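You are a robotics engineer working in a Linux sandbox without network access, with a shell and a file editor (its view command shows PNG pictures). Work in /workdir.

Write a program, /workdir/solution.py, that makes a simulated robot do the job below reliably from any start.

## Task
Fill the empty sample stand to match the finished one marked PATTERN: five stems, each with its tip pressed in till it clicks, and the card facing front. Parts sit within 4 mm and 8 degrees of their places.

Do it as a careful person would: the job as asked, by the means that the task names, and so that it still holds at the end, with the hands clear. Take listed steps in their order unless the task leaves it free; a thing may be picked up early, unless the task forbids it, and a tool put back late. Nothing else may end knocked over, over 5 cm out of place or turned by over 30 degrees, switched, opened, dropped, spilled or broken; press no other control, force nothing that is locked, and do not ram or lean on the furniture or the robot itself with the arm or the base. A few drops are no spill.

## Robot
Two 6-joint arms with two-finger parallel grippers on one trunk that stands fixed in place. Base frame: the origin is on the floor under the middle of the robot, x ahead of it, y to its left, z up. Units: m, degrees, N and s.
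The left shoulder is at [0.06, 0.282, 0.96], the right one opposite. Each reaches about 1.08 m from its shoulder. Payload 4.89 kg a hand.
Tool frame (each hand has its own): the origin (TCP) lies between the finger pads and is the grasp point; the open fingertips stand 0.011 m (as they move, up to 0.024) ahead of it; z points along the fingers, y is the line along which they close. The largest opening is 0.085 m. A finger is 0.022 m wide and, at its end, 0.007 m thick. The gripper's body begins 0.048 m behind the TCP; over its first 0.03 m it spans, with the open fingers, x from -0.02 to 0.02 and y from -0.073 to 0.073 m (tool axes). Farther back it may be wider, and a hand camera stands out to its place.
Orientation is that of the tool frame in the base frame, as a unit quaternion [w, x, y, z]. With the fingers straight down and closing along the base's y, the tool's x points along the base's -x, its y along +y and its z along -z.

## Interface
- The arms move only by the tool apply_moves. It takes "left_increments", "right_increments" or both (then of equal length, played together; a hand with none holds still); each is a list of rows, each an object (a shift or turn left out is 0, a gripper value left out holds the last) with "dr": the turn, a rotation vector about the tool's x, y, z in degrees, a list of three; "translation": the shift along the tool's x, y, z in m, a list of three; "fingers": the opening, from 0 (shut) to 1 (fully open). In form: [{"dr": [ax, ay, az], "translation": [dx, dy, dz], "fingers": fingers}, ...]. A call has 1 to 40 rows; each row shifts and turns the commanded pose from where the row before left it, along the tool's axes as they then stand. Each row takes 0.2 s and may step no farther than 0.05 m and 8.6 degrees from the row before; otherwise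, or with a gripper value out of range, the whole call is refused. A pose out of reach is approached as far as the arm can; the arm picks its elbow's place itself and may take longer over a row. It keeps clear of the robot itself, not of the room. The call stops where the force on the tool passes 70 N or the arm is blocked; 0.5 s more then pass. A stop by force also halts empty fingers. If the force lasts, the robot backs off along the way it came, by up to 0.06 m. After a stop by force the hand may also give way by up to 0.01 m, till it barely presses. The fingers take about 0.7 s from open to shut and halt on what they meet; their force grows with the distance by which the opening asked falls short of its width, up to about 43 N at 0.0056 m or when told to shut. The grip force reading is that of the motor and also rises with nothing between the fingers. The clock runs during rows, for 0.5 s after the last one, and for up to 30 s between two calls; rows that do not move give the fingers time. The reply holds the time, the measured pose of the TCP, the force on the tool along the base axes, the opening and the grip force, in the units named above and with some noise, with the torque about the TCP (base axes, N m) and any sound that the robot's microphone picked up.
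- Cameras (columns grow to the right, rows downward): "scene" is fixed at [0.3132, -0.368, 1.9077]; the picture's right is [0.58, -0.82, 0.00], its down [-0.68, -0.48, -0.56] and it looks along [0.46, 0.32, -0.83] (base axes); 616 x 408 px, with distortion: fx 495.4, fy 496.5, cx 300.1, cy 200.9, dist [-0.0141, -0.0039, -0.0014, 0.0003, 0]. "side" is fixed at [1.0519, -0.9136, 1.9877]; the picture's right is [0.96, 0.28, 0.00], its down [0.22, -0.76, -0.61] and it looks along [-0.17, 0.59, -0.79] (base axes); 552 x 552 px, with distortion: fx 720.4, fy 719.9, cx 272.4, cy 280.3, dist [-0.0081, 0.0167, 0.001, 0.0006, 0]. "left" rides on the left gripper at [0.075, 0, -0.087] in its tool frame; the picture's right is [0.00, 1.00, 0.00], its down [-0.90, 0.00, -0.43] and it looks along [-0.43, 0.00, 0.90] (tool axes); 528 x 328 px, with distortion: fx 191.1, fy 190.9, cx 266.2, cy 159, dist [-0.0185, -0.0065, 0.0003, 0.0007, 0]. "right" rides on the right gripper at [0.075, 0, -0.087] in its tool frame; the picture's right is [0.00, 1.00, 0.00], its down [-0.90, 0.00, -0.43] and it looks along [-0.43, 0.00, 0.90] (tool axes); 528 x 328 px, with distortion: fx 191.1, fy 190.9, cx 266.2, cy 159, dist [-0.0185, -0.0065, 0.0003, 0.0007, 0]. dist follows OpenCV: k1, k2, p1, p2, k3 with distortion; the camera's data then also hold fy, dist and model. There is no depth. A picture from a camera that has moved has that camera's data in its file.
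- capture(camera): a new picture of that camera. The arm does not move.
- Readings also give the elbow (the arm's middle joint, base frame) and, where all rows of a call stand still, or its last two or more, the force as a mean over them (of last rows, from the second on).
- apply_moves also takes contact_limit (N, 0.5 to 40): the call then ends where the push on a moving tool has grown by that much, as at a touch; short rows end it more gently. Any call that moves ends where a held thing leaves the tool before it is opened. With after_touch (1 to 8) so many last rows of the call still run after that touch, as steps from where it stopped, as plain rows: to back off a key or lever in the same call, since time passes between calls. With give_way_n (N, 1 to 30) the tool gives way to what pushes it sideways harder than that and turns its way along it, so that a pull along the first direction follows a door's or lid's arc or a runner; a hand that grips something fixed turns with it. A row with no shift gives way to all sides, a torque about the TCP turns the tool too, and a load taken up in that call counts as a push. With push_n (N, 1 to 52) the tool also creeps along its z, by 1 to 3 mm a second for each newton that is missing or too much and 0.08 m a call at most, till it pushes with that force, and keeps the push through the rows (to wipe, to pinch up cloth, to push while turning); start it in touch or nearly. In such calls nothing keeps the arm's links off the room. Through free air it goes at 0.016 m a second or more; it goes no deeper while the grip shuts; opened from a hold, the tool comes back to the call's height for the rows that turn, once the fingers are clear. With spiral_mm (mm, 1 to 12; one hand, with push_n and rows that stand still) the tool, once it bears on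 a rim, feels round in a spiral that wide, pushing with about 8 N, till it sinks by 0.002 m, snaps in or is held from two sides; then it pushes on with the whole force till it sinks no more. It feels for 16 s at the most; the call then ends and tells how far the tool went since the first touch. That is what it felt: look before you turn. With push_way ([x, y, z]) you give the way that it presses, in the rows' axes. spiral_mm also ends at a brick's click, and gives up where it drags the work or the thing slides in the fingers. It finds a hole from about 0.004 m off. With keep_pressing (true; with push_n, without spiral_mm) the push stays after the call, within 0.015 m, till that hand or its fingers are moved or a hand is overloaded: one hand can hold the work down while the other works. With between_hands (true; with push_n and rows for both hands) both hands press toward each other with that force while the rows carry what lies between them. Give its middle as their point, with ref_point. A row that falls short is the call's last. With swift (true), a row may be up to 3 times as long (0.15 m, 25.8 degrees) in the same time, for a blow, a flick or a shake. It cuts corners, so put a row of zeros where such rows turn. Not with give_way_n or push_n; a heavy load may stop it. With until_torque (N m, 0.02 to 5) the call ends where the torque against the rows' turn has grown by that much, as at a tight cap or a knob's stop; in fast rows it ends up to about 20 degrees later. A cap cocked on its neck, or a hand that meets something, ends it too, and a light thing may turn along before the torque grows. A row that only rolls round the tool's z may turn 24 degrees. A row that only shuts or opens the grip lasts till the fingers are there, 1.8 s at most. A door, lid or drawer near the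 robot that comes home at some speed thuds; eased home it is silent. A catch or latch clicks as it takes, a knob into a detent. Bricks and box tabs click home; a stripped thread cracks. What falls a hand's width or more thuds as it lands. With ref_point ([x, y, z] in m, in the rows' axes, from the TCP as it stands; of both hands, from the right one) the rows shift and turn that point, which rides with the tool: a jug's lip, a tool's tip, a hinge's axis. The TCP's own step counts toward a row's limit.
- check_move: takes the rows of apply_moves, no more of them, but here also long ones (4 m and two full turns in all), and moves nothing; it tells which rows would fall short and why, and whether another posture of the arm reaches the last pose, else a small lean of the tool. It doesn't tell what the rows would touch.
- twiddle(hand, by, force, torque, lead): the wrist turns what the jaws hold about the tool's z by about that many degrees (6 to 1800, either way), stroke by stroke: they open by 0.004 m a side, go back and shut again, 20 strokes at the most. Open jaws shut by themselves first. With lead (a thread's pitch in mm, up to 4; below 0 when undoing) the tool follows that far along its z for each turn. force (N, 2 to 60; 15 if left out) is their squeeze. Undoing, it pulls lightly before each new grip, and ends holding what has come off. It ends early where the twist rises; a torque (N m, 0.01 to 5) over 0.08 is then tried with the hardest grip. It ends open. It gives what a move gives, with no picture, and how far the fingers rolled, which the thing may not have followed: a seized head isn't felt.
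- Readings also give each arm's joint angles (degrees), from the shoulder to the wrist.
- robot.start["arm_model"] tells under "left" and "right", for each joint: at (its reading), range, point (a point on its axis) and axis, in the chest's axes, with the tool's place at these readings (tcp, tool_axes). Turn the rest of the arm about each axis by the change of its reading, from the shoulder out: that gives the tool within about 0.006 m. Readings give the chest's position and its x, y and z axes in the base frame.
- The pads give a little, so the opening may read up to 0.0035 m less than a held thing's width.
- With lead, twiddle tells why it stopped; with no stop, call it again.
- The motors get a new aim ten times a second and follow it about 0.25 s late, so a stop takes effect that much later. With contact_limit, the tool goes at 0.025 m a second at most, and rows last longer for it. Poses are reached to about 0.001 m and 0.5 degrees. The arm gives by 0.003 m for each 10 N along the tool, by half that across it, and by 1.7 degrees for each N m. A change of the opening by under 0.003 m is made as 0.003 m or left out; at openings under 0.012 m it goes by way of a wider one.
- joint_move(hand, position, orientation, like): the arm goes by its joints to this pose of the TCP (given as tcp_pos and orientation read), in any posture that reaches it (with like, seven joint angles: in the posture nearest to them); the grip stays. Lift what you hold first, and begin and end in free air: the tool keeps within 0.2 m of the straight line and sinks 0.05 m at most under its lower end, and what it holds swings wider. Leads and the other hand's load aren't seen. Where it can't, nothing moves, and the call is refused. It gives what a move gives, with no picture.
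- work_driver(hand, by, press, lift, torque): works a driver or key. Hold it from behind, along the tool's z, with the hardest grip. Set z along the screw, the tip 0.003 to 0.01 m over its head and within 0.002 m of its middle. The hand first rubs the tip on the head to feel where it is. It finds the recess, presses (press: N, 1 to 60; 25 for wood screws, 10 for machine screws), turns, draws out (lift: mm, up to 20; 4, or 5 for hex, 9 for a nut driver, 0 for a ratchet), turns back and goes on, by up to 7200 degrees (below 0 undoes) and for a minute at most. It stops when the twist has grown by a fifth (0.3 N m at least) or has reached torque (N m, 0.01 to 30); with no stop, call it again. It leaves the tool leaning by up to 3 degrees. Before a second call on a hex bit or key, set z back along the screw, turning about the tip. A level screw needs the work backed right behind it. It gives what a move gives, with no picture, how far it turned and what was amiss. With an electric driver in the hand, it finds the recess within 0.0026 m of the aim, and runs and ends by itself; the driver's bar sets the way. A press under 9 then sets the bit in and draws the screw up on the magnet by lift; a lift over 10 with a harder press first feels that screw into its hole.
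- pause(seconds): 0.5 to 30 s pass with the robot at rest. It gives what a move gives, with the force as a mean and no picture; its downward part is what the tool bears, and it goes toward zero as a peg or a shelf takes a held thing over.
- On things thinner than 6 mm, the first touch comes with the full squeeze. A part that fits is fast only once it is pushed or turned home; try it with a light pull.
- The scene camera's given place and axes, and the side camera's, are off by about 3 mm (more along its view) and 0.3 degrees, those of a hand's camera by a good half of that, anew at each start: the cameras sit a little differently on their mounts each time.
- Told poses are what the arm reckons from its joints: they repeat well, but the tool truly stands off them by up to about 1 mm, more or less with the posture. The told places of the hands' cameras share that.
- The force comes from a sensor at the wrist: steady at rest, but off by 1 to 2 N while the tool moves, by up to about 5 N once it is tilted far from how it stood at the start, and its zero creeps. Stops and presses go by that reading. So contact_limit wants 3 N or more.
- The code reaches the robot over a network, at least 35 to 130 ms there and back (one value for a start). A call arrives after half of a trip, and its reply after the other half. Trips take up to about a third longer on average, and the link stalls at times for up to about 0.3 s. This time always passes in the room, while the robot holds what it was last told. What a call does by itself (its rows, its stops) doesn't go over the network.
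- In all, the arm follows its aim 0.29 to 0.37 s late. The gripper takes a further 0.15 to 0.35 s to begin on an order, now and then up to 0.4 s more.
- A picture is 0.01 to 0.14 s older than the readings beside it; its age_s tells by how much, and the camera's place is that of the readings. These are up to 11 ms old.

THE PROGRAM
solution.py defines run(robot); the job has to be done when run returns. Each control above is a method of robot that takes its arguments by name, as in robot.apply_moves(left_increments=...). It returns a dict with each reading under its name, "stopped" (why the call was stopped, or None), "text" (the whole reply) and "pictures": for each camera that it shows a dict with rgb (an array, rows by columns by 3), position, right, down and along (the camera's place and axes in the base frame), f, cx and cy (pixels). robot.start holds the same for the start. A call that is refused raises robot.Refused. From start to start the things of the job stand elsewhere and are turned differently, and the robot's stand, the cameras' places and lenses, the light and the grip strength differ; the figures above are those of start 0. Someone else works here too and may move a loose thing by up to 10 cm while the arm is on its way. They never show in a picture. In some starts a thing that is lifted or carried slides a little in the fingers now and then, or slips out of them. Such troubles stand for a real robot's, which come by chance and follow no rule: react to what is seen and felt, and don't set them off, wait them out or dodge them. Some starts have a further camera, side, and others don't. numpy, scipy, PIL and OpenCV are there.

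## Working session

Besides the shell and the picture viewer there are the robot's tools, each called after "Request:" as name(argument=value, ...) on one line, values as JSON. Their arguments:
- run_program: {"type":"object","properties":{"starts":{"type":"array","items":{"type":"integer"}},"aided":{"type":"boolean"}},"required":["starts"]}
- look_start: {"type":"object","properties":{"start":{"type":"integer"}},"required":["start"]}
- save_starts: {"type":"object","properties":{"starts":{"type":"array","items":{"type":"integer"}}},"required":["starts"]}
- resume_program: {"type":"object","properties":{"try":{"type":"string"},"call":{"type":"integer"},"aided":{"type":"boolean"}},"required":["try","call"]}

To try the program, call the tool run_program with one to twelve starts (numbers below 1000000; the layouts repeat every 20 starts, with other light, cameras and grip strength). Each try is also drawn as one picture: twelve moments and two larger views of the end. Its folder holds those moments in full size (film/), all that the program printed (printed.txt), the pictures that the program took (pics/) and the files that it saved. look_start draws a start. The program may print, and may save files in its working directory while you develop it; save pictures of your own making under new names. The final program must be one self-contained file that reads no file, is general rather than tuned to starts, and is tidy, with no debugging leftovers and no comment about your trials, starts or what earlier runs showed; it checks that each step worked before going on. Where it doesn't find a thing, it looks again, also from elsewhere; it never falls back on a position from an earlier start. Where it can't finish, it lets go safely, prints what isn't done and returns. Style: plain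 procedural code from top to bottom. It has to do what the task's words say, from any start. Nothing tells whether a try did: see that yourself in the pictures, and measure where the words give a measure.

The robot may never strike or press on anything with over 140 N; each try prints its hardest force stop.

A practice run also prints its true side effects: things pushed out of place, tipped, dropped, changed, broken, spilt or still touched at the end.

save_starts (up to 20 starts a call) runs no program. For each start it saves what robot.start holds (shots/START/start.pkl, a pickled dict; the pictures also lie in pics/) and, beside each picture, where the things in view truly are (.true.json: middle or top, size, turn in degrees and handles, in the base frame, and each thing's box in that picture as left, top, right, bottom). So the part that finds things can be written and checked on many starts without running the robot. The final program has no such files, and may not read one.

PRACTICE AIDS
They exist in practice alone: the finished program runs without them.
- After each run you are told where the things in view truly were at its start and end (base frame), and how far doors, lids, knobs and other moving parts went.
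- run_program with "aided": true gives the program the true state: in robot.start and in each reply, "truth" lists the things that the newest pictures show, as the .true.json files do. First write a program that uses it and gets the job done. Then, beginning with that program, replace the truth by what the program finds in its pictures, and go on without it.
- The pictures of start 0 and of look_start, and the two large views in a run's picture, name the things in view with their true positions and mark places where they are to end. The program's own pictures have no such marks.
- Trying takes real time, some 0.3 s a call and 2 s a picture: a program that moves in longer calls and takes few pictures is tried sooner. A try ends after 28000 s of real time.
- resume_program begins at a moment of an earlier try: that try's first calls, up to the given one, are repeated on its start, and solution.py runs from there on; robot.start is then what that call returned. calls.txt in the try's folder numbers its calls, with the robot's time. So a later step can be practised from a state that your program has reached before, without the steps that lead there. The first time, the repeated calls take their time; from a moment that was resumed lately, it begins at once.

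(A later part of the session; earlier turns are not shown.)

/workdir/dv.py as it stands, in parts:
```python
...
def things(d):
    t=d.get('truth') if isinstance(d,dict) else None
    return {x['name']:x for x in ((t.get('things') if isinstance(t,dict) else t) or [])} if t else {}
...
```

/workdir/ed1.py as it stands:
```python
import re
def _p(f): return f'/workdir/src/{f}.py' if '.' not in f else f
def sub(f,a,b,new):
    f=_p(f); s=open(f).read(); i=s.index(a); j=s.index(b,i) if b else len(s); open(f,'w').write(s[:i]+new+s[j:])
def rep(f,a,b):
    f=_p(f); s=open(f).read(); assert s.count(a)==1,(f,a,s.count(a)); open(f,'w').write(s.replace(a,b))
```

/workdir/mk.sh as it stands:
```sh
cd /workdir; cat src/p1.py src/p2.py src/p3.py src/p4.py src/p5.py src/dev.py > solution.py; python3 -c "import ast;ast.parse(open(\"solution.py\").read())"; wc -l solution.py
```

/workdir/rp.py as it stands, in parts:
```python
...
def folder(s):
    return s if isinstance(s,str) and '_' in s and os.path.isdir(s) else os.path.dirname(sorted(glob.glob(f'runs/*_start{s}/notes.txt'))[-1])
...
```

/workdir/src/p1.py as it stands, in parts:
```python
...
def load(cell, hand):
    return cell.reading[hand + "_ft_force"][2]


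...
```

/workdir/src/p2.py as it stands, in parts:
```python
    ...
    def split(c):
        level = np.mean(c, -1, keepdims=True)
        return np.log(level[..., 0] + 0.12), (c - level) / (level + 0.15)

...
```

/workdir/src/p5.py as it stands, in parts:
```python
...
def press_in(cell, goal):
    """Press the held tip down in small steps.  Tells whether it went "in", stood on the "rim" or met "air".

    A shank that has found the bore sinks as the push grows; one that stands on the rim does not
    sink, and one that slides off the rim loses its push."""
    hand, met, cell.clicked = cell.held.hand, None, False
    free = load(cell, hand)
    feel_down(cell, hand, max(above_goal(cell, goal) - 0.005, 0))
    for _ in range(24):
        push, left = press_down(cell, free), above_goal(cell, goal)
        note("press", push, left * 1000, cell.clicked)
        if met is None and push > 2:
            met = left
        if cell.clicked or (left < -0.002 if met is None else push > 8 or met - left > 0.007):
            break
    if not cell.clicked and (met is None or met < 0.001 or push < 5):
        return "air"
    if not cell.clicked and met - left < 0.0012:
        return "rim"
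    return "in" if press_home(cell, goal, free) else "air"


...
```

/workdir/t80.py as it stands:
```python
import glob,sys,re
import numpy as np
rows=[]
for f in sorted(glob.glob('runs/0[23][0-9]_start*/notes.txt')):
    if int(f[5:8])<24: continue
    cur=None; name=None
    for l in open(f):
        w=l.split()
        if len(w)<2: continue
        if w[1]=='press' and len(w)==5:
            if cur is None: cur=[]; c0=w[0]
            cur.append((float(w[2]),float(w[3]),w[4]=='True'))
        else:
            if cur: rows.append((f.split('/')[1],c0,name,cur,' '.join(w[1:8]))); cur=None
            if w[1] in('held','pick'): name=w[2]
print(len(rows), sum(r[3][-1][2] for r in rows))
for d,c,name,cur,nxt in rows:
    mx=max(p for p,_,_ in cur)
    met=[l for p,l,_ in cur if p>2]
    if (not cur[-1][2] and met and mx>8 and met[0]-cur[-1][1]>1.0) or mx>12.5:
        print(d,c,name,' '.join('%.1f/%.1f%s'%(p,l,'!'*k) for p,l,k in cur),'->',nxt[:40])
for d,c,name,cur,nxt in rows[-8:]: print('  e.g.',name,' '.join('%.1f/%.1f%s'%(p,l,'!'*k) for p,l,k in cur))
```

```bash
cd /workdir; export OMP_NUM_THREADS=1 OPENBLAS_NUM_THREADS=1; cat >> t80.py <<'E'
print('-----')
import collections
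M=collections.defaultdict(list)
for d,c,name,cur,nxt in rows:
    if int(d[:3])<30: continue
    met=[l for p,l,_ in cur if p>2]
    if met: M[name,cur[-1][2]].append(met[0])
for k in sorted(M): print(k,len(M[k]),np.sort(M[k])[:7].round(1),np.median(M[k]))
for d,c,name,cur,nxt in rows:
    met=[l for p,l,_ in cur if p>2]
    if int(d[:3])>=30 and met and met[0]<3.2: print(d,c,name,' '.join('%.1f/%.1f%s'%(p,l,'!'*k) for p,l,k in cur),'->',nxt[:20])
E
python3 t80.py | sed -n '/-----/,$p' | cut -c1-200; python3 - <<'E'
from rp import *
for s in ('248','254','255','250'):
    L=pickle.load(open(folder(s)+'/log.pkl','rb')); last={}
    print(s)
    for i,(n,k,r) in enumerate(L):
        if isinstance(r,dict):
            for a,t in things(r).items():
                if 'sample stem' in a and t['centre'][2]<0.788 and t['centre'][2]>0.7845:
                    if abs(last.get(a,0)-t['tilt'])>=2: print('  ',i,a,t['centre'],t['tilt'],r.get('heard') or ''); last[a]=t['tilt']
E
```

```text
-----
('flocked', False) 11 [-0.8  1.2  2.6  2.6  4.4  4.5  5.1] 4.5
('flocked', True) 53 [3.5 3.9 4.  4.3 4.5 4.5 4.6] 5.1
('lip', False) 29 [-0.9 -0.9 -0.7 -0.6 -0.2 -0.  -0. ] 5.1
('lip', True) 55 [3.5 3.8 3.9 4.  4.2 4.3 4.5] 4.9
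('mascara', False) 12 [-2.4 -0.5 -0.4 -0.3 -0.3 -0.2 -0.2] -0.2075
('mascara', True) 53 [2.6 3.3 3.5 3.6 3.6 3.8 4.1] 4.7
('silicone', False) 10 [-0.6 -0.3 -0.2 -0.2 -0.1 -0.1 -0. ] -0.126
('silicone', True) 58 [2.6 3.6 3.8 3.9 4.  4.1 4.3] 5.1
('steel', False) 9 [-0.2  2.4  5.1  5.1  5.5  5.6  5.9] 5.5
('steel', True) 56 [1.8 2.7 2.8 3.3 3.4 4.  4.1] 4.95
030_start160 487 lip 0.0/4.1 0.2/3.1 0.1/1.1 0.7/0.3 2.3/-0.2 4.2/-0.1 6.4/-0.2 8.7/-0.2 -> peck [-2.8 0.400]
030_start161 346 silicone 0.3/2.9 0.5/1.7 1.3/0.9 2.0/0.5 3.5/-0.3 4.3/-0.5 5.6/-0.8 7.1/-1.2 8.6/-1.4 -> peck [0.000 0.000]
030_start166 461 steel 0.4/4.2 2.0/2.9 2.4/2.7 4.0/2.0 5.7/1.5 6.0/0.7 7.3/0.3 8.7/-0.4 8.7/-0.6 6.2/-3.2! -> sight lip brush 1.6 
033_start189 374 lip 0.4/3.9 0.3/1.9 0.5/1.4 3.1/1.1 4.9/0.7 7.1/0.4 9.2/0.2 -> peck [-1.6 -0.400]
033_start189 396 lip 0.4/3.9 0.3/2.2 0.8/1.1 0.8/0.1 3.0/-0.0 5.0/-0.2 7.2/-0.4 9.0/-0.4 -> peck [-4.0 0.400]
033_start189 428 lip 0.2/3.4 0.3/2.5 0.4/1.2 2.7/1.0 4.9/0.6 7.3/0.4 9.4/0.4 -> peck [-2.8 0.400]
033_start189 444 lip 0.3/3.8 0.6/1.9 0.7/0.9 1.9/0.1 3.7/-0.0 5.1/-0.2 7.6/-0.3 11.8/-0.4 -> peck [-2.0 2.8]
033_start192 504 steel 0.5/3.7 0.2/2.6 2.2/1.8 3.7/1.2 4.9/0.9 6.7/0.2 7.4/-0.6 8.9/-1.1 9.7/-1.8 6.8/-4.3! -> sight lip brush 1.6 
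033_start193 267 flocked 0.6/4.3 0.6/2.7 0.0/1.4 0.1/0.7 0.2/-0.5 2.7/-0.8 4.4/-0.8 8.7/-0.9 -> peck [-2.8 0.400]
033_start195 199 mascara 0.2/3.7 0.4/2.7 0.7/1.7 0.5/0.8 0.1/-1.0 0.1/-1.9 2.7/-2.4 4.6/-2.6 6.6/-2.6 8.2/-2.7 -> peck [4.4 0.000]
033_start195 258 mascara -0.3/4.0 -0.3/3.1 -0.3/1.4 -0.3/0.3 1.9/-0.2 4.1/-0.2 5.7/-0.3 7.1/-0.3 8.9/-0.7 -> peck [-4.4 0.000]
033_start195 270 mascara 0.0/4.3 0.2/3.3 0.1/1.4 0.3/0.6 1.2/-0.1 3.6/-0.3 5.8/-0.5 7.6/-0.5 9.4/-0.5 -> peck [4.4 0.000]
033_start195 282 mascara 0.5/4.0 0.7/3.0 0.5/1.2 0.5/0.4 2.0/-0.1 5.3/-0.5 7.2/-0.6 8.9/-0.7 -> peck [0.000 0.000]
033_start195 293 mascara 0.8/4.6 0.3/2.7 0.3/1.8 0.3/0.7 2.1/-0.4 4.3/-0.5 6.2/-0.6 8.5/-0.6 -> peck [-2.0 -3.6]
033_start195 304 mascara -0.3/3.9 -0.1/3.0 -0.1/2.0 -0.1/0.3 1.4/-0.5 4.1/-0.3 5.7/-0.3 7.3/-0.4 9.5/-0.6 -> peck [-2.0 3.6]
033_start195 316 mascara -0.2/3.9 0.0/2.8 -0.1/1.9 0.5/1.0 1.9/-0.1 4.2/-0.2 5.8/-0.3 7.9/-0.3 9.8/-0.7 -> SETBACK the mascara 
033_start197 249 silicone -0.8/4.3 -1.1/3.4 -0.6/2.3 -1.0/0.4 1.3/-0.1 3.1/-0.6 3.7/-0.6 5.3/-0.5 6.4/-0.7 7.9/-0.9 11.3/-0.9 -> peck [-4.4 0.000]
033_start197 263 silicone 0.0/3.7 0.4/2.7 0.4/1.9 1.2/0.3 2.7/-0.1 0.1/-2.6 0.1/-3.3 0.3/-4.4 0.5/-5.5 0.4/-7.2 0.4/-8.3 0.7/-9.2 -> peck [4.4 0.000]
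033_start197 288 silicone 0.5/4.3 0.6/2.5 0.3/1.3 0.4/0.5 2.4/-0.2 4.3/-0.5 6.3/-0.9 8.1/-1.0 -> peck [-2.0 -3.6]
033_start197 299 silicone -1.6/3.9 -1.2/2.9 -0.8/1.3 0.1/0.4 1.7/-0.0 3.5/-0.2 5.3/-0.3 7.1/-0.5 8.6/-0.6 -> peck [-2.0 3.6]
033_start197 311 silicone -0.1/3.7 0.4/2.6 0.2/1.0 1.1/0.3 2.5/-0.0 4.2/-0.1 6.2/-0.2 8.0/-0.4 10.3/-0.4 -> goal silicone tip 0.
033_start197 335 silicone -0.1/3.9 0.1/2.9 -0.6/1.9 -1.1/1.0 1.2/0.2 2.8/-0.1 4.3/-0.1 5.9/-0.3 7.5/-0.3 9.3/-0.5 -> peck [-4.4 0.000]
034_start212 301 steel -0.3/4.2 -0.3/3.4 -0.3/1.4 -0.1/0.4 1.5/0.0 4.2/-0.2 6.2/-0.4 8.2/-0.4 -> peck [-2.8 0.400]
034_start214 266 flocked 0.7/3.6 1.3/2.8 3.4/2.6 5.2/2.5 6.6/2.4 8.2/2.3 -> peck [4.4 0.000]
034_start214 294 flocked -0.2/3.6 0.8/2.8 2.9/2.6 4.7/2.4 6.4/2.3 9.4/2.3 -> peck [-4.4 2.0]
034_start214 303 flocked 0.1/4.5 0.0/2.4 0.2/1.5 2.2/1.2 3.9/1.0 0.0/-2.1 -0.1/-3.3 -0.1/-4.2 0.0/-5.1 0.1/-7.1 -0.2/-7.9 -> SETBACK the flocked 
034_start214 748 steel 1.0/4.1 2.0/3.2 3.1/2.4 4.2/2.1 5.6/1.4 7.3/0.9 7.3/0.2 8.6/-0.6 9.5/-0.9 9.6/-2.2 11.4/-2.6 11.7/-3.8 11.4/-5.1 13.1/-5.1 10.8/-7.6 -> SETBACK the steel ba
035_start224 339 lip 0.3/3.3 0.1/2.4 0.5/1.2 0.6/0.4 0.7/-0.4 3.4/-0.9 4.0/-0.9 7.3/-1.1 8.8/-1.2 -> peck [-4.0 -0.800]
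035_start224 351 lip 0.2/3.9 0.3/3.1 0.4/2.1 0.4/0.2 0.8/-0.7 2.7/-0.9 4.6/-1.0 6.2/-1.1 8.0/-1.2 9.7/-1.0 -> peck [4.0 -0.800]
036_start239 247 silicone 0.2/3.6 1.5/3.2 3.0/2.6 3.7/2.2 5.5/1.7 6.8/1.2 7.6/0.1 8.7/-0.3 10.3/-0.8 7.6/-3.7! -> sight flocked tip 0.
036_start239 619 lip 1.7/-0.4 4.0/-0.6 5.8/-0.8 7.3/-0.9 9.0/-1.4 -> SETBACK the lip brus
036_start241 413 steel -0.2/4.5 -0.3/3.2 2.2/2.8 3.5/2.0 4.8/1.5 5.9/1.2 6.5/0.5 7.6/0.2 8.8/-0.4 6.6/-3.4! -> sight lip brush 1.6 
037_start248 219 mascara 0.5/4.2 1.3/3.4 2.9/2.6 3.7/2.3 5.1/2.0 5.5/1.8 6.1/0.8 8.3/0.1 8.6/-0.2 7.0/-3.0! -> sight silicone tip 1
037_start249 384 lip -0.1/3.5 0.0/2.5 0.4/1.6 2.7/1.3 4.5/0.7 5.2/-0.2 6.9/-0.4 8.9/-0.2 10.8/-0.3 13.2/-0.2 14.5/-0.3 -> rock [-4.8 3.7 0.000
037_start249 399 lip 15.9/-0.7 -> rock [3.7 4.8 -0.000
248
   295 blue sample stem [0.843, 0.004, 0.785] 2 
   298 blue sample stem [0.842, 0.003, 0.785] 0 
254
   185 pink sample stem [0.818, 0.167, 0.785] 2 
   196 pink sample stem [0.818, 0.167, 0.785] 0 
   335 green sample stem [0.854, 0.004, 0.785] 2 
   346 green sample stem [0.853, 0.003, 0.785] 0 
255
   228 white sample stem [0.678, -0.038, 0.785] 2 
   234 white sample stem [0.678, -0.038, 0.785] 0 
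   288 gold sample stem [0.661, -0.12, 0.785] 2 
   298 gold sample stem [0.661, -0.121, 0.785] 0 
   331 green sample stem [0.655, -0.162, 0.785] 2 snap
   333 green sample stem [0.654, -0.162, 0.785] 0 
250
   212 pink sample stem [0.681, 0.028, 0.785] 2 
   220 pink sample stem [0.681, 0.028, 0.785] 0 
   244 white sample stem [0.683, -0.013, 0.785] 2 
   251 white sample stem [0.683, -0.014, 0.785] 0 
   358 green sample stem [0.691, -0.14, 0.785] 2 
   366 green sample stem [0.691, -0.14, 0.785] 0 
```

```bash
cd /workdir; export OMP_NUM_THREADS=1 OPENBLAS_NUM_THREADS=1; cat > t85.py <<'E'
from rp import *
out=[]
for d in sorted(glob.glob('runs/03[0-9]_start*')):
    if not os.path.exists(d+'/log.pkl'): continue
    L=pickle.load(open(d+'/log.pkl','rb')); T={}
    for n,k,r in L:
        if isinstance(r,dict): T.update(things(r))
    if 'empty sample stand' not in T: continue
    s,c=T['empty sample stand'],T['header card']; a=np.radians(s['yaw']+90); R=np.array([[np.cos(a),-np.sin(a)],[np.sin(a),np.cos(a)]])
    e=(np.array(c['centre'][:2])-s['centre'][:2])@R*1000-[22,0]
    if abs(e).max()<20: out.append((*e,c['tilt']))
out=np.array(out); print(len(out),'dy sd %.2f max %.1f'%(out[:,1].std(),abs(out[:,1]).max()),'tilts',np.bincount(out[:,2].astype(int)),'worst',np.sort(np.hypot(out[:,0],out[:,1]))[-8:].round(1))
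E
python3 t85.py
```

```text
51 dy sd 0.75 max 1.7 tilts [26  1  7  2  3 12] worst [3.1 3.2 3.3 3.3 3.4 3.6 3.7 4. ]
```

```bash
cd /workdir; export OMP_NUM_THREADS=1 OPENBLAS_NUM_THREADS=1; cat > t86.py <<'E'
from rp import *
for d in sorted(glob.glob('runs/03[4-9]_start*')):
    if not os.path.exists(d+'/log.pkl'): continue
    L=pickle.load(open(d+'/log.pkl','rb')); N=[l.split() for l in open(d+'/notes.txt')]
    hc=[int(l[0]) for l in N if l[1:3]==['held','card']]
    if not hc: continue
    low=[l for l in N if len(l)>2 and l[1]=='lower' and int(l[0])>hc[-1]]
    if not low: continue
    i=int([l for l in low if float(l[3])<5.5][0][0]) if any(float(l[3])<5.5 for l in low) else None
    if not i: continue
    pk=[l for l in N if len(l)>2 and l[1]=='peck' and int(l[0])<i][-1]
    h=[k for k in L[i][1] if 'incre' in k][0].split('_')[0]
    T={}; o=[]
    for j,(n,k,r) in enumerate(L):
        if isinstance(r,dict): T.update(things(r))
        if j in(i-1,i,i+1,i+2,i+3,len(L)-1):
            s,c=T['empty sample stand'],T['header card']; a=np.radians(s['yaw']+90); u=np.array([np.cos(a),np.sin(a)])
            o.append('%.1f/%d/%.1f'%((np.array(c['centre'][:2])-s['centre'][:2])@u*1000-22,c['tilt'],c['centre'][2]*1000-813))
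    f=np.array(L[i][2][h+'_ft_force'])-L[i-1][2][h+'_ft_force']
    print(d[-3:],pk[2:],'f %.1f %.1f'%(f[:2]@u,f[2]),o)
E
python3 t86.py
```

```text
208 ['[0.000', '0.000]'] f -0.1 1.0 ['1.2/0/15.0', '0.2/0/0.0', '2.2/2/0.0', '2.2/2/0.0', '2.2/2/0.0', '2.2/2/0.0']
209 ['[0.000', '0.000]'] f 0.4 1.5 ['0.1/1/14.0', '0.1/1/0.0', '0.1/0/0.0', '0.1/0/0.0', '0.1/0/0.0', '0.1/0/0.0']
210 ['[1.6', '-0.400]'] f -0.4 1.4 ['1.0/1/15.0', '0.1/0/0.0', '0.1/0/0.0', '0.1/0/0.0', '0.1/0/0.0', '0.1/0/0.0']
211 ['[0.000', '0.000]'] f 0.2 0.7 ['0.6/0/15.0', '0.6/0/0.0', '0.6/1/0.0', '0.6/0/0.0', '0.6/0/0.0', '0.6/0/0.0']
212 ['[0.000', '0.000]'] f -0.7 0.7 ['1.2/0/15.0', '0.2/0/0.0', '-2.9/5/0.0', '-2.9/5/0.0', '-2.9/5/0.0', '-2.9/5/0.0']
213 ['[0.000', '0.000]'] f -0.5 0.6 ['2.2/0/15.0', '0.2/0/0.0', '1.2/2/0.0', '1.2/2/0.0', '1.2/2/0.0', '1.2/2/0.0']
215 ['[0.000', '0.000]'] f 0.1 1.5 ['-0.5/0/16.0', '0.5/0/0.0', '3.7/5/0.0', '3.7/5/0.0', '3.7/5/0.0', '3.7/5/0.0']
216 ['[0.000', '0.000]'] f 0.5 0.3 ['-0.2/1/15.0', '-0.8/0/0.0', '-2.4/3/0.0', '-2.4/3/0.0', '-2.4/3/0.0', '-2.4/3/0.0']
217 ['[1.6', '-0.400]'] f 0.3 1.6 ['0.6/0/16.0', '-0.4/0/0.0', '3.7/5/0.0', '3.7/5/0.0', '3.7/5/0.0', '3.7/5/0.0']
224 ['[1.6', '-0.400]'] f -0.4 1.1 ['1.1/0/15.0', '0.1/0/0.0', '0.1/1/0.0', '0.1/0/0.0', '0.1/0/0.0', '0.1/0/0.0']
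238 ['[-1.6', '-0.400]'] f 0.2 0.4 ['-0.9/1/16.0', '-0.9/1/0.0', '3.3/5/0.0', '3.3/5/0.0', '3.3/5/0.0', '3.3/5/0.0']
239 ['[-1.6', '-0.400]'] f -1.1 0.7 ['0.1/1/16.0', '0.1/0/0.0', '0.1/0/0.0', '0.1/0/0.0', '0.1/0/0.0', '0.1/0/0.0']
240 ['[0.000', '0.000]'] f 0.3 1.9 ['-0.8/0/15.0', '0.4/0/0.0', '1.3/2/0.0', '1.3/2/0.0', '1.3/2/0.0', '1.3/2/0.0']
241 ['[0.000', '0.000]'] f -0.4 1.1 ['-0.0/0/15.0', '-0.0/0/0.0', '-0.0/0/0.0', '-0.0/0/0.0', '-0.0/0/0.0', '-0.0/0/0.0']
242 ['[0.000', '0.000]'] f 0.0 0.9 ['-1.0/1/17.0', '0.2/1/1.0', '0.2/0/0.0', '0.2/0/0.0', '0.2/0/0.0', '0.2/0/0.0']
243 ['[0.000', '0.000]'] f 0.1 0.5 ['-0.0/0/16.0', '-0.0/0/0.0', '-0.0/0/0.0', '-0.0/0/0.0', '-0.0/0/0.0', '-0.0/0/0.0']
244 ['[-1.6', '-0.400]'] f 0.6 1.2 ['-2.9/0/16.0', '-0.9/0/0.0', '3.1/5/0.0', '3.1/5/0.0', '3.1/5/0.0', '-2.9/5/0.0']
245 ['[0.000', '0.000]'] f -0.3 -0.4 ['0.0/1/19.0', '0.1/1/0.0', '0.1/0/0.0', '0.1/0/0.0', '0.1/0/0.0', '0.1/0/0.0']
246 ['[0.000', '0.000]'] f 0.2 1.3 ['-0.9/1/16.0', '0.1/0/1.0', '-0.9/0/0.0', '-0.9/0/0.0', '-0.9/0/0.0', '-0.9/0/0.0']
247 ['[0.000', '0.000]'] f 0.3 0.7 ['1.0/0/14.0', '0.0/0/0.0', '0.0/0/0.0', '0.0/0/0.0', '0.0/0/0.0', '0.0/0/0.0']
248 ['[0.000', '0.000]'] f 0.7 1.0 ['0.0/1/14.0', '0.0/1/0.0', '-3.0/5/0.0', '-3.0/5/0.0', '-3.0/5/0.0', '-3.0/5/0.0']
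249 ['[0.000', '0.000]'] f 0.1 0.8 ['2.2/1/15.0', '0.2/0/0.0', '0.1/0/0.0', '0.1/0/0.0', '0.1/0/0.0', '0.1/0/0.0']
250 ['[-2.0', '1.2]'] f 1.0 0.5 ['-1.0/0/15.0', '-1.0/0/0.0', '2.0/3/0.0', '2.0/3/0.0', '2.0/3/0.0', '2.0/3/0.0']
251 ['[0.000', '0.000]'] f -0.1 0.6 ['-1.4/1/15.0', '-0.4/0/0.0', '-0.4/0/0.0', '-0.4/0/0.0', '-0.4/0/0.0', '-0.4/0/0.0']
252 ['[-1.6', '-0.400]'] f 0.5 1.6 ['-0.6/0/16.0', '0.3/0/0.0', '0.3/0/0.0', '0.3/0/0.0', '0.3/0/0.0', '0.3/0/0.0']
253 ['[0.000', '0.000]'] f 1.3 0.4 ['-0.6/0/16.0', '0.4/0/0.0', '1.3/2/0.0', '1.3/2/0.0', '1.3/2/0.0', '1.3/2/0.0']
254 ['[0.000', '0.000]'] f 0.5 1.1 ['0.8/0/14.0', '-0.2/0/0.0', '2.7/4/0.0', '2.7/4/0.0', '2.7/4/0.0', '2.7/4/0.0']
255 ['[0.000', '0.000]'] f 0.4 1.6 ['-0.8/1/16.0', '-0.8/0/0.0', '3.3/5/0.0', '3.3/5/0.0', '3.3/5/0.0', '3.3/5/0.0']
256 ['[-1.6', '-0.400]'] f -0.1 0.2 ['-0.2/1/15.0', '-0.2/1/1.0', '-0.2/0/0.0', '-0.2/0/0.0', '-0.2/0/0.0', '-0.2/0/0.0']
257 ['[1.6', '-0.400]'] f 0.6 2.0 ['-1.8/0/17.0', '0.3/0/0.0', '0.3/0/0.0', '0.3/0/0.0', '0.3/0/0.0', '0.3/0/0.0']
```

```bash
cd /workdir; export OMP_NUM_THREADS=1 OPENBLAS_NUM_THREADS=1; python3 - <<'E'
from ed1 import *
rep('p5','met is None or met < 0.001 or push < 5','met is None or met < 0.0016 or push < 5')
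E
sh mk.sh; cat t69.py; python3 t69.py 037 | tail -40
```

```text
2131 solution.py
# pecks per put in natural runs
import glob,re,sys,collections,numpy as np
P=collections.defaultdict(list)
for f in sorted(sum((glob.glob(f'runs/{r}*/notes.txt') for r in sys.argv[1:]),[])):
    name=None
    for l in open(f):
        m=re.match(r'\d+ goal (card|\w+ stem|\w+ \w+)',l)
        if m: name=m[1]; name='stem' if 'stem' in name else name; P[name].append([0,0,f[14:17],l.split()[0]])
        if ' peck ' in l: P[name][-1][0]+=1
        if ' spiral ' in l: P[name][-1][1]+=1
for k,v in P.items(): print(k,len(v),'pecks',np.bincount([x[0] for x in v]),'spirals',sum(x[1]>0 for x in v),[x[2]+':'+x[3] for x in v if x[0]>3])
stem 50 pecks [ 0 50] spirals 15 []
mascara brush 10 pecks [0 9 0 1] spirals 0 []
silicone tip 10 pecks [ 0 10] spirals 0 []
flocked tip 10 pecks [ 0 10] spirals 0 []
steel ball 10 pecks [ 0 10] spirals 0 []
card 10 pecks [0 6 1 2 0 0 1] spirals 0 ['250:380']
lip brush 11 pecks [0 9 1 1] spirals 0 []
```

Request:
run_program(starts=[258,259,260,261,262,263,264,265,266,267], aided=true)

```text
start 258: the program ran to its end; ended at 973 s after 470 calls; force stops 0; side effects: none; picture: runs/038_start258/film.png
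truly, at the start (base frame, m): empty sample stand middle [0.853, -0.114, 0.765], turned -103.0 degrees; header card middle [0.902, -0.37, 0.808], turned -90.0 degrees; pink sample stem middle [0.763, 0.098, 0.784], turned -92.0 degrees; white sample stem middle [0.768, 0.236, 0.784], turned -92.0 degrees; blue sample stem middle [0.761, 0.052, 0.784], turned -92.0 degrees; gold sample stem middle [0.766, 0.19, 0.784], turned -92.0 degrees; green sample stem middle [0.764, 0.144, 0.784], turned -92.0 degrees; mascara brush middle [0.948, -0.347, 0.754], turned 167.0 degrees; silicone tip middle [0.778, -0.442, 0.756], turned -90.0 degrees; large flocked tip middle [0.827, -0.413, 0.774], turned -90.0 degrees; steel ball tip middle [0.827, -0.371, 0.771], turned -90.0 degrees; lip brush middle [0.765, -0.086, 0.754], turned -28.0 degrees; stem board middle [0.764, 0.144, 0.756], turned -92.0 degrees; flocked tip middle [0.781, 0.523, 0.757], turned -70.0 degrees; flocked tip middle [0.764, 0.529, 0.757], turned -67.0 degrees; pattern stand middle [0.885, 0.176, 0.803], turned -85.0 degrees
truly, at the end (base frame, m): empty sample stand middle [0.854, -0.112, 0.765], turned -104.0 degrees; header card middle [0.875, -0.117, 0.813], turned -104.0 degrees; pink sample stem middle [0.861, -0.027, 0.785], turned -149.0 degrees; white sample stem middle [0.851, -0.067, 0.785], turned -146.0 degrees; blue sample stem middle [0.841, -0.108, 0.785], turned -121.0 degrees; gold sample stem middle [0.831, -0.149, 0.785], turned -121.0 degrees; green sample stem middle [0.821, -0.19, 0.785], turned -119.0 degrees; mascara brush middle [0.861, -0.027, 0.824], turned -77.0 degrees; silicone tip middle [0.851, -0.067, 0.821], turned 179.0 degrees; large flocked tip middle [0.841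, -0.108, 0.822], turned -59.0 degrees; steel ball tip middle [0.831, -0.149, 0.819], turned -58.0 degrees; lip brush middle [0.821, -0.19, 0.824], turned -127.0 degrees; tip tray middle [0.795, 0.519, 0.757], turned 0.0 degrees; mobile phone middle [0.8, 0.6, 0.754], turned -87.0 degrees
truly, parts that move: right press trigger slides from 0 (shut) to 3 (open) mm: -0 at the start, -0 to -0 on the way, -0 at the end; staking pin slides from 0 (shut) to 6 (open) mm: -0 at the start, -0 to -0 on the way, -0 at the end
Setback: the mascara brush slipped out of the fingers
The stand matches the pattern.

start 259: the program ran to its end; ended at 849 s after 447 calls; force stops 0; side effects: none; picture: runs/038_start259/film.png
truly, at the start (base frame, m): empty sample stand middle [0.791, -0.074, 0.765], turned -96.0 degrees; header card middle [0.798, -0.325, 0.808], turned -92.0 degrees; pink sample stem middle [0.666, 0.129, 0.784], turned -79.0 degrees; white sample stem middle [0.64, 0.265, 0.784], turned -79.0 degrees; blue sample stem middle [0.674, 0.084, 0.784], turned -79.0 degrees; gold sample stem middle [0.649, 0.22, 0.784], turned -79.0 degrees; green sample stem middle [0.657, 0.175, 0.784], turned -79.0 degrees; mascara brush middle [0.662, -0.251, 0.754], turned -143.0 degrees; silicone tip middle [0.72, -0.407, 0.773], turned -92.0 degrees; large flocked tip middle [0.722, -0.365, 0.774], turned -92.0 degrees; steel ball tip middle [0.723, -0.323, 0.771], turned -92.0 degrees; lip brush middle [0.844, -0.238, 0.754], turned -6.0 degrees; tip board middle [0.758, -0.324, 0.765], turned -92.0 degrees; stem board middle [0.657, 0.175, 0.756], turned -79.0 degrees; finished wand middle [0.947, -0.314, 0.763], turned 92.0 degrees; finished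 wand middle [0.947, -0.347, 0.763], turned 96.0 degrees
truly, at the end (base frame, m): empty sample stand middle [0.793, -0.075, 0.765], turned -96.0 degrees; header card middle [0.815, -0.077, 0.813], turned -96.0 degrees; pink sample stem middle [0.787, 0.01, 0.785], turned -131.0 degrees; white sample stem middle [0.783, -0.032, 0.785], turned -97.0 degrees; blue sample stem middle [0.779, -0.074, 0.785], turned -99.0 degrees; gold sample stem middle [0.775, -0.115, 0.785], turned -98.0 degrees; green sample stem middle [0.771, -0.157, 0.785], turned -136.0 degrees; mascara brush middle [0.787, 0.01, 0.824], turned -119.0 degrees; silicone tip middle [0.783, -0.032, 0.821], turned -52.0 degrees; large flocked tip middle [0.779, -0.074, 0.822], turned -52.0 degrees; steel ball tip middle [0.775, -0.116, 0.819], turned -78.0 degrees; lip brush middle [0.771, -0.157, 0.824], turned -163.0 degrees; tip tray middle [0.695, 0.569, 0.757], turned 0.0 degrees; mobile phone middle [0.7, 0.65, 0.754], turned -87.0 degrees; tip board middle [0.758, -0.324, 0.765], turned -92.0 degrees
truly, parts that move: right press trigger slides from 0 (shut) to 3 (open) mm: -0 at the start, -0 to -0 on the way, -0 at the end; staking pin slides from 0 (shut) to 6 (open) mm: -0 at the start, -0 to -0 on the way, -0 at the end
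The stand matches the pattern.

start 260: the program ran to its end; ended at 1247 s after 619 calls; force stops 0; side effects: none; picture: runs/038_start260/film.png
truly, at the start (base frame, m): empty sample stand middle [0.857, -0.108, 0.765], turned -82.0 degrees; header card middle [0.906, -0.38, 0.808], turned -90.0 degrees; pink sample stem middle [0.748, 0.11, 0.784], turned -94.0 degrees; white sample stem middle [0.758, 0.248, 0.784], turned -94.0 degrees; blue sample stem middle [0.744, 0.064, 0.784], turned -94.0 degrees; gold sample stem middle [0.755, 0.202, 0.784], turned -94.0 degrees; green sample stem middle [0.751, 0.156, 0.784], turned -94.0 degrees; mascara brush middle [0.938, -0.151, 0.754], turned 152.0 degrees; silicone tip middle [0.759, -0.403, 0.756], turned -20.0 degrees; large flocked tip middle [0.828, -0.464, 0.775], turned 117.0 degrees; steel ball tip middle [0.831, -0.38, 0.771], turned -90.0 degrees; lip brush middle [0.769, -0.099, 0.754], turned -172.0 degrees; stem board middle [0.751, 0.156, 0.756], turned -94.0 degrees; pattern stand middle [0.901, 0.186, 0.803], turned -89.0 degrees
truly, at the end (base frame, m): empty sample stand middle [0.861, -0.109, 0.765], turned -83.0 degrees; header card middle [0.884, -0.106, 0.813], turned -83.0 degrees; pink sample stem middle [0.836, -0.027, 0.785], turned -134.0 degrees; white sample stem middle [0.842, -0.069, 0.785], turned -100.0 degrees; blue sample stem middle [0.847, -0.111, 0.785], turned -100.0 degrees; gold sample stem middle [0.852, -0.153, 0.785], turned -100.0 degrees; green sample stem middle [0.857, -0.194, 0.785], turned -102.0 degrees; mascara brush middle [0.836, -0.027, 0.824], turned -145.0 degrees; silicone tip middle [0.842, -0.069, 0.821], turned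 -114.0 degrees; large flocked tip middle [0.847, -0.111, 0.822], turned 129.0 degrees; steel ball tip middle [0.852, -0.153, 0.819], turned -36.0 degrees; lip brush middle [0.858, -0.194, 0.824], turned 164.0 degrees; tip tray middle [0.795, 0.519, 0.757], turned 0.0 degrees; mobile phone middle [0.8, 0.6, 0.754], turned -87.0 degrees
truly, parts that move: right press trigger slides from 0 (shut) to 3 (open) mm: -0 at the start, -0 to -0 on the way, -0 at the end; staking pin slides from 0 (shut) to 6 (open) mm: -0 at the start, -0 to -0 on the way, -0 at the end
Setback: the flocked tip sticks in its board
Setback: the card would not go in
The stand matches the pattern.

start 261: the program ran to its end; ended at 914 s after 427 calls; force stops 0; side effects: none; picture: runs/038_start261/film.png
truly, at the start (base frame, m): empty sample stand middle [0.9, -0.026, 0.765], turned -91.0 degrees; header card middle [0.907, -0.28, 0.808], turned -91.0 degrees; pink sample stem middle [0.76, 0.177, 0.784], turned -83.0 degrees; white sample stem middle [0.742, 0.315, 0.784], turned -83.0 degrees; blue sample stem middle [0.765, 0.131, 0.784], turned -83.0 degrees; gold sample stem middle [0.748, 0.269, 0.784], turned -83.0 degrees; green sample stem middle [0.754, 0.223, 0.784], turned -83.0 degrees; mascara brush middle [0.945, -0.347, 0.754], turned -42.0 degrees; silicone tip middle [0.835, -0.456, 0.756], turned -117.0 degrees; large flocked tip middle [0.832, -0.321, 0.774], turned -91.0 degrees; steel ball tip middle [0.832, -0.279, 0.771], turned -91.0 degrees; stem board middle [0.754, 0.223, 0.756], turned -83.0 degrees; pattern stand middle [0.893, 0.244, 0.803], turned -92.0 degrees; tip tray middle [0.795, 0.619, 0.757], turned 0.0 degrees
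truly, at the end (base frame, m): empty sample stand middle [0.901, -0.026, 0.765], turned -91.0 degrees; header card middle [0.923, -0.026, 0.813], turned -91.0 degrees; pink sample stem middle [0.888, 0.059, 0.785], turned -137.0 degrees; white sample stem middle [0.887, 0.017, 0.785], turned -98.0 degrees; blue sample stem middle [0.887, -0.025, 0.785], turned -100.0 degrees; gold sample stem middle [0.886, -0.068, 0.785], turned -75.0 degrees; green sample stem middle [0.886, -0.109, 0.785], turned -99.0 degrees; mascara brush middle [0.888, 0.059, 0.824], turned 111.0 degrees; silicone tip middle [0.887, 0.017, 0.821], turned -143.0 degrees; large flocked tip middle [0.887, -0.025, 0.822], turned -47.0 degrees; lip brush middle [0.886, -0.109, 0.824], turned -113.0 degrees; tip tray middle [0.795, 0.619, 0.757], turned 0.0 degrees
truly, parts that move: right press trigger slides from 0 (shut) to 3 (open) mm: -0 at the start, -0 to -0 on the way, -0 at the end; staking pin slides from 0 (shut) to 6 (open) mm: -0 at the start, -0 to -0 on the way, -0 at the end
The stand matches the pattern.

start 262: the program ran to its end; ended at 742 s after 389 calls; force stops 0; side effects: none; picture: runs/038_start262/film.png
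truly, at the start (base frame, m): empty sample stand middle [0.699, -0.033, 0.765], turned -85.0 degrees; header card middle [0.706, -0.28, 0.808], turned -90.0 degrees; pink sample stem middle [0.553, 0.172, 0.784], turned -88.0 degrees; white sample stem middle [0.548, 0.311, 0.784], turned -88.0 degrees; blue sample stem middle [0.554, 0.126, 0.784], turned -88.0 degrees; gold sample stem middle [0.549, 0.264, 0.784], turned -88.0 degrees; green sample stem middle [0.551, 0.218, 0.784], turned -88.0 degrees; mascara brush middle [0.517, -0.076, 0.754], turned -149.0 degrees; silicone tip middle [0.631, -0.364, 0.773], turned -90.0 degrees; large flocked tip middle [0.631, -0.322, 0.774], turned -90.0 degrees; steel ball tip middle [0.631, -0.28, 0.771], turned -90.0 degrees; lip brush middle [0.686, -0.463, 0.754], turned -78.0 degrees; pattern stand middle [0.69, 0.247, 0.803], turned -90.0 degrees; tip board middle [0.666, -0.28, 0.765], turned -90.0 degrees; applicator wand middle [0.809, 0.436, 0.763], turned 179.0 degrees; stem board middle [0.551, 0.218, 0.756], turned -88.0 degrees
truly, at the end (base frame, m): empty sample stand middle [0.7, -0.034, 0.765], turned -85.0 degrees; header card middle [0.723, -0.033, 0.813], turned -85.0 degrees; pink sample stem middle [0.68, 0.049, 0.785], turned -130.0 degrees; white sample stem middle [0.683, 0.007, 0.785], turned -101.0 degrees; blue sample stem middle [0.687, -0.035, 0.785], turned -99.0 degrees; gold sample stem middle [0.69, -0.077, 0.785], turned -99.0 degrees; green sample stem middle [0.694, -0.118, 0.785], turned -99.0 degrees; mascara brush middle [0.68, 0.049, 0.824], turned -112.0 degrees; silicone tip middle [0.683, 0.007, 0.821], turned -41.0 degrees; large flocked tip middle [0.687, -0.035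, 0.822], turned -40.0 degrees; steel ball tip middle [0.69, -0.077, 0.819], turned -40.0 degrees; lip brush middle [0.694, -0.118, 0.824], turned -107.0 degrees; flocked tip middle [0.554, 0.607, 0.757], turned -71.0 degrees; flocked tip middle [0.564, 0.629, 0.757], turned -67.0 degrees; tip tray middle [0.595, 0.619, 0.757], turned 0.0 degrees; flocked tip middle [0.596, 0.638, 0.757], turned 109.0 degrees
truly, parts that move: right press trigger slides from 0 (shut) to 3 (open) mm: -0 at the start, -0 to -0 on the way, -0 at the end; staking pin slides from 0 (shut) to 6 (open) mm: -0 at the start, -0 to -0 on the way, -0 at the end
The stand matches the pattern.

start 263: the program ran to its end; ended at 869 s after 433 calls; force stops 0; side effects: none; picture: runs/038_start263/film.png
truly, at the start (base frame, m): empty sample stand middle [0.78, 0.044, 0.765], turned -89.0 degrees; header card middle [0.803, -0.208, 0.808], turned -86.0 degrees; pink sample stem middle [0.675, 0.247, 0.784], turned -93.0 degrees; white sample stem middle [0.682, 0.385, 0.784], turned -93.0 degrees; blue sample stem middle [0.672, 0.201, 0.784], turned -93.0 degrees; gold sample stem middle [0.679, 0.339, 0.784], turned -93.0 degrees; green sample stem middle [0.677, 0.293, 0.784], turned -93.0 degrees; mascara brush middle [0.673, -0.395, 0.754], turned -170.0 degrees; silicone tip middle [0.598, -0.371, 0.756], turned -123.0 degrees; large flocked tip middle [0.732, -0.255, 0.774], turned -86.0 degrees; steel ball tip middle [0.729, -0.213, 0.771], turned -86.0 degrees; lip brush middle [0.688, 0.146, 0.754], turned -85.0 degrees; stem board middle [0.677, 0.293, 0.756], turned -93.0 degrees; tip board middle [0.764, -0.211, 0.765], turned -86.0 degrees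; pattern stand middle [0.795, 0.33, 0.803], turned -98.0 degrees; flocked tip middle [0.654, 0.657, 0.757], turned -71.0 degrees
truly, at the end (base frame, m): empty sample stand middle [0.781, 0.045, 0.765], turned -90.0 degrees; header card middle [0.806, 0.044, 0.813], turned -90.0 degrees; pink sample stem middle [0.767, 0.129, 0.785], turned -136.0 degrees; white sample stem middle [0.767, 0.087, 0.785], turned -106.0 degrees; blue sample stem middle [0.767, 0.045, 0.785], turned -108.0 degrees; gold sample stem middle [0.766, 0.003, 0.785], turned -107.0 degrees; green sample stem middle [0.767, -0.039, 0.785], turned -107.0 degrees; mascara brush middle [0.767, 0.129, 0.824], turned -159.0 degrees; silicone tip middle [0.767, 0.087, 0.821], turned -153.0 degrees; large flocked tip middle [0.767, 0.045, 0.822], turned -40.0 degrees; steel ball tip middle [0.766, 0.003, 0.819], turned -39.0 degrees; lip brush middle [0.767, -0.039, 0.824], turned -114.0 degrees; tip tray middle [0.695, 0.669, 0.757], turned 0.0 degrees; stem board middle [0.677, 0.293, 0.756], turned -93.0 degrees; flocked tip middle [0.738, 0.658, 0.757], turned -75.0 degrees; mobile phone middle [0.7, 0.75, 0.754], turned -87.0 degrees
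truly, parts that move: right press trigger slides from 0 (shut) to 3 (open) mm: -0 at the start, -0 to -0 on the way, -0 at the end; staking pin slides from 0 (shut) to 6 (open) mm: -0 at the start, -0 to -0 on the way, -0 at the end
The stand matches the pattern.

start 264: the program ran to its end; ended at 926 s after 447 calls; force stops 0; side effects: none; picture: runs/038_start264/film.png
truly, at the start (base frame, m): empty sample stand middle [0.876, 0.028, 0.765], turned -93.0 degrees; header card middle [0.906, -0.23, 0.808], turned -90.0 degrees; pink sample stem middle [0.771, 0.25, 0.784], turned -91.0 degrees; white sample stem middle [0.774, 0.389, 0.784], turned -91.0 degrees; blue sample stem middle [0.77, 0.204, 0.784], turned -91.0 degrees; gold sample stem middle [0.773, 0.343, 0.784], turned -91.0 degrees; green sample stem middle [0.772, 0.297, 0.784], turned -91.0 degrees; mascara brush middle [0.931, -0.12, 0.754], turned -178.0 degrees; silicone tip middle [0.836, -0.441, 0.756], turned -50.0 degrees; large flocked tip middle [0.831, -0.272, 0.774], turned -90.0 degrees; steel ball tip middle [0.831, -0.23, 0.771], turned -90.0 degrees; lip brush middle [0.723, -0.122, 0.754], turned -159.0 degrees; stem board middle [0.772, 0.297, 0.756], turned -91.0 degrees; tip tray middle [0.795, 0.669, 0.757], turned 0.0 degrees; pattern stand middle [0.9, 0.31, 0.803], turned -93.0 degrees; applicator wand middle [1.009, 0.486, 0.763], turned 179.0 degrees
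truly, at the end (base frame, m): empty sample stand middle [0.875, 0.029, 0.765], turned -93.0 degrees; header card middle [0.899, 0.027, 0.813], turned -93.0 degrees; pink sample stem middle [0.867, 0.114, 0.785], turned -139.0 degrees; white sample stem middle [0.864, 0.072, 0.785], turned -108.0 degrees; blue sample stem middle [0.862, 0.03, 0.785], turned -109.0 degrees; gold sample stem middle [0.86, -0.012, 0.785], turned -109.0 degrees; green sample stem middle [0.857, -0.054, 0.785], turned -108.0 degrees; mascara brush middle [0.867, 0.114, 0.824], turned -157.0 degrees; silicone tip middle [0.864, 0.072, 0.821], turned 108.0 degrees; large flocked tip middle [0.862, 0.03, 0.822], turned -48.0 degrees; steel ball tip middle [0.86, -0.012, 0.819], turned -48.0 degrees; lip brush middle [0.857, -0.054, 0.824], turned -161.0 degrees
truly, parts that move: staking pin slides from 0 (shut) to 6 (open) mm: -0 at the start, -0 to -0 on the way, -0 at the end; right press trigger slides from 0 (shut) to 3 (open) mm: -0 at the start, -0 to -0 on the way, -0 at the end
The stand matches the pattern.

start 265: the program ran to its end; ended at 734 s after 376 calls; force stops 0; side effects: none; picture: runs/038_start265/film.png
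truly, at the start (base frame, m): empty sample stand middle [0.866, -0.124, 0.765], turned -86.0 degrees; header card middle [0.906, -0.38, 0.808], turned -90.0 degrees; pink sample stem middle [0.764, 0.067, 0.784], turned -76.0 degrees; white sample stem middle [0.73, 0.202, 0.784], turned -76.0 degrees; blue sample stem middle [0.775, 0.022, 0.784], turned -76.0 degrees; gold sample stem middle [0.741, 0.157, 0.784], turned -76.0 degrees; green sample stem middle [0.752, 0.112, 0.784], turned -76.0 degrees; mascara brush middle [0.922, -0.559, 0.754], turned -98.0 degrees; silicone tip middle [0.714, -0.433, 0.756], turned 129.0 degrees; large flocked tip middle [0.831, -0.422, 0.774], turned -90.0 degrees; steel ball tip middle [0.831, -0.38, 0.771], turned -90.0 degrees; lip brush middle [0.722, -0.32, 0.754], turned 119.0 degrees; stem board middle [0.752, 0.112, 0.756], turned -76.0 degrees; tip board middle [0.866, -0.38, 0.765], turned -90.0 degrees; pattern stand middle [0.897, 0.175, 0.803], turned -98.0 degrees; tip tray middle [0.795, 0.519, 0.757], turned 0.0 degrees
truly, at the end (base frame, m): empty sample stand middle [0.868, -0.122, 0.765], turned -86.0 degrees; header card middle [0.887, -0.121, 0.813], turned -86.0 degrees; pink sample stem middle [0.848, -0.039, 0.785], turned -116.0 degrees; white sample stem middle [0.851, -0.081, 0.785], turned -86.0 degrees; blue sample stem middle [0.854, -0.123, 0.785], turned -25.0 degrees; gold sample stem middle [0.858, -0.165, 0.785], turned -86.0 degrees; green sample stem middle [0.861, -0.207, 0.785], turned -84.0 degrees; mascara brush middle [0.848, -0.039, 0.824], turned -151.0 degrees; silicone tip middle [0.851, -0.081, 0.821], turned -147.0 degrees; large flocked tip middle [0.854, -0.123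, 0.822], turned -40.0 degrees; steel ball tip middle [0.858, -0.165, 0.819], turned -61.0 degrees; lip brush middle [0.861, -0.207, 0.824], turned -106.0 degrees; tip tray middle [0.795, 0.519, 0.757], turned 0.0 degrees; mobile phone middle [0.8, 0.6, 0.754], turned -87.0 degrees
truly, parts that move: right press trigger slides from 0 (shut) to 3 (open) mm: -0 at the start, -0 to -0 on the way, -0 at the end; staking pin slides from 0 (shut) to 6 (open) mm: -0 at the start, -0 to -0 on the way, -0 at the end
The stand matches the pattern.

start 266: the program ran to its end; ended at 713 s after 373 calls; force stops 0; side effects: none; picture: runs/038_start266/film.png
truly, at the start (base frame, m): empty sample stand middle [0.862, 0.038, 0.765], turned -97.0 degrees; header card middle [0.906, -0.23, 0.808], turned -90.0 degrees; pink sample stem middle [0.781, 0.249, 0.784], turned -90.0 degrees; white sample stem middle [0.781, 0.387, 0.784], turned -90.0 degrees; blue sample stem middle [0.781, 0.202, 0.784], turned -90.0 degrees; gold sample stem middle [0.781, 0.341, 0.784], turned -90.0 degrees; green sample stem middle [0.781, 0.295, 0.784], turned -90.0 degrees; mascara brush middle [0.749, -0.29, 0.754], turned -149.0 degrees; silicone tip middle [0.831, -0.314, 0.773], turned -90.0 degrees; large flocked tip middle [0.831, -0.272, 0.774], turned -90.0 degrees; steel ball tip middle [0.831, -0.23, 0.771], turned -90.0 degrees; lip brush middle [0.749, -0.139, 0.754], turned 114.0 degrees; stem board middle [0.781, 0.295, 0.756], turned -90.0 degrees; pattern stand middle [0.895, 0.337, 0.803], turned -99.0 degrees; tip tray middle [0.795, 0.669, 0.757], turned 0.0 degrees
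truly, at the end (base frame, m): empty sample stand middle [0.863, 0.038, 0.765], turned -97.0 degrees; header card middle [0.885, 0.035, 0.813], turned -97.0 degrees; pink sample stem middle [0.859, 0.123, 0.785], turned -141.0 degrees; white sample stem middle [0.854, 0.081, 0.785], turned -111.0 degrees; blue sample stem middle [0.849, 0.04, 0.785], turned -112.0 degrees; gold sample stem middle [0.845, -0.002, 0.785], turned -112.0 degrees; green sample stem middle [0.839, -0.044, 0.785], turned -112.0 degrees; mascara brush middle [0.859, 0.123, 0.824], turned -122.0 degrees; silicone tip middle [0.854, 0.081, 0.821], turned -53.0 degrees; large flocked tip middle [0.849, 0.04, 0.822], turned -52.0 degrees; steel ball tip middle [0.845, -0.002, 0.819], turned -76.0 degrees; lip brush middle [0.839, -0.044, 0.824], turned -120.0 degrees
truly, parts that move: right press trigger slides from 0 (shut) to 3 (open) mm: -0 at the start, -0 to -0 on the way, -0 at the end; staking pin slides from 0 (shut) to 6 (open) mm: -0 at the start, -0 to -0 on the way, -0 at the end
The stand matches the pattern.

start 267: the program ran to its end; ended at 2177 s after 977 calls; force stops 0; side effects: none; picture: runs/038_start267/film.png
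truly, at the start (base frame, m): empty sample stand middle [0.662, 0.104, 0.765], turned -90.0 degrees; header card middle [0.706, -0.18, 0.808], turned -90.0 degrees; pink sample stem middle [0.565, 0.296, 0.784], turned -90.0 degrees; white sample stem middle [0.565, 0.435, 0.784], turned -90.0 degrees; blue sample stem middle [0.565, 0.25, 0.784], turned -90.0 degrees; gold sample stem middle [0.565, 0.389, 0.784], turned -90.0 degrees; green sample stem middle [0.565, 0.342, 0.784], turned -90.0 degrees; mascara brush middle [0.607, -0.06, 0.754], turned 154.0 degrees; silicone tip middle [0.706, -0.372, 0.756], turned -125.0 degrees; large flocked tip middle [0.631, -0.222, 0.774], turned -90.0 degrees; steel ball tip middle [0.631, -0.18, 0.771], turned -90.0 degrees; lip brush middle [0.571, -0.291, 0.754], turned -88.0 degrees; tip board middle [0.666, -0.18, 0.765], turned -90.0 degrees; stem board middle [0.565, 0.342, 0.756], turned -90.0 degrees; pattern stand middle [0.688, 0.367, 0.803], turned -81.0 degrees; flocked tip middle [0.554, 0.707, 0.757], turned -71.0 degrees
truly, at the end (base frame, m): empty sample stand middle [0.662, 0.104, 0.765], turned -90.0 degrees; header card middle [0.687, 0.105, 0.813], turned -90.0 degrees; pink sample stem middle [0.648, 0.189, 0.785], turned -135.0 degrees; white sample stem middle [0.647, 0.146, 0.785], turned -105.0 degrees; blue sample stem middle [0.648, 0.104, 0.785], turned -105.0 degrees; gold sample stem middle [0.649, 0.063, 0.785], turned -105.0 degrees; green sample stem middle [0.649, 0.02, 0.785], turned -104.0 degrees; mascara brush middle [0.648, 0.188, 0.824], turned 162.0 degrees; large flocked tip middle [0.648, 0.105, 0.822], turned -20.0 degrees; steel ball tip middle [0.649, 0.063, 0.819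], turned -45.0 degrees; lip brush middle [0.649, 0.02, 0.824], turned -127.0 degrees; stem board middle [0.565, 0.342, 0.756], turned -90.0 degrees; tip tray middle [0.595, 0.719, 0.757], turned 0.0 degrees; pattern stand middle [0.688, 0.367, 0.803], turned -81.0 degrees; mobile phone middle [0.6, 0.8, 0.754], turned -87.0 degrees; applicator wand middle [0.809, 0.536, 0.763], turned 179.0 degrees
truly, parts that move: right press trigger slides from 0 (shut) to 3 (open) mm: -0 at the start, -0 to -0 on the way, -0 at the end; staking pin slides from 0 (shut) to 6 (open) mm: -0 at the start, -0 to -0 on the way, -0 at the end
Setback: the silicone tip slipped out of the fingers
Not done: silicone tip
```

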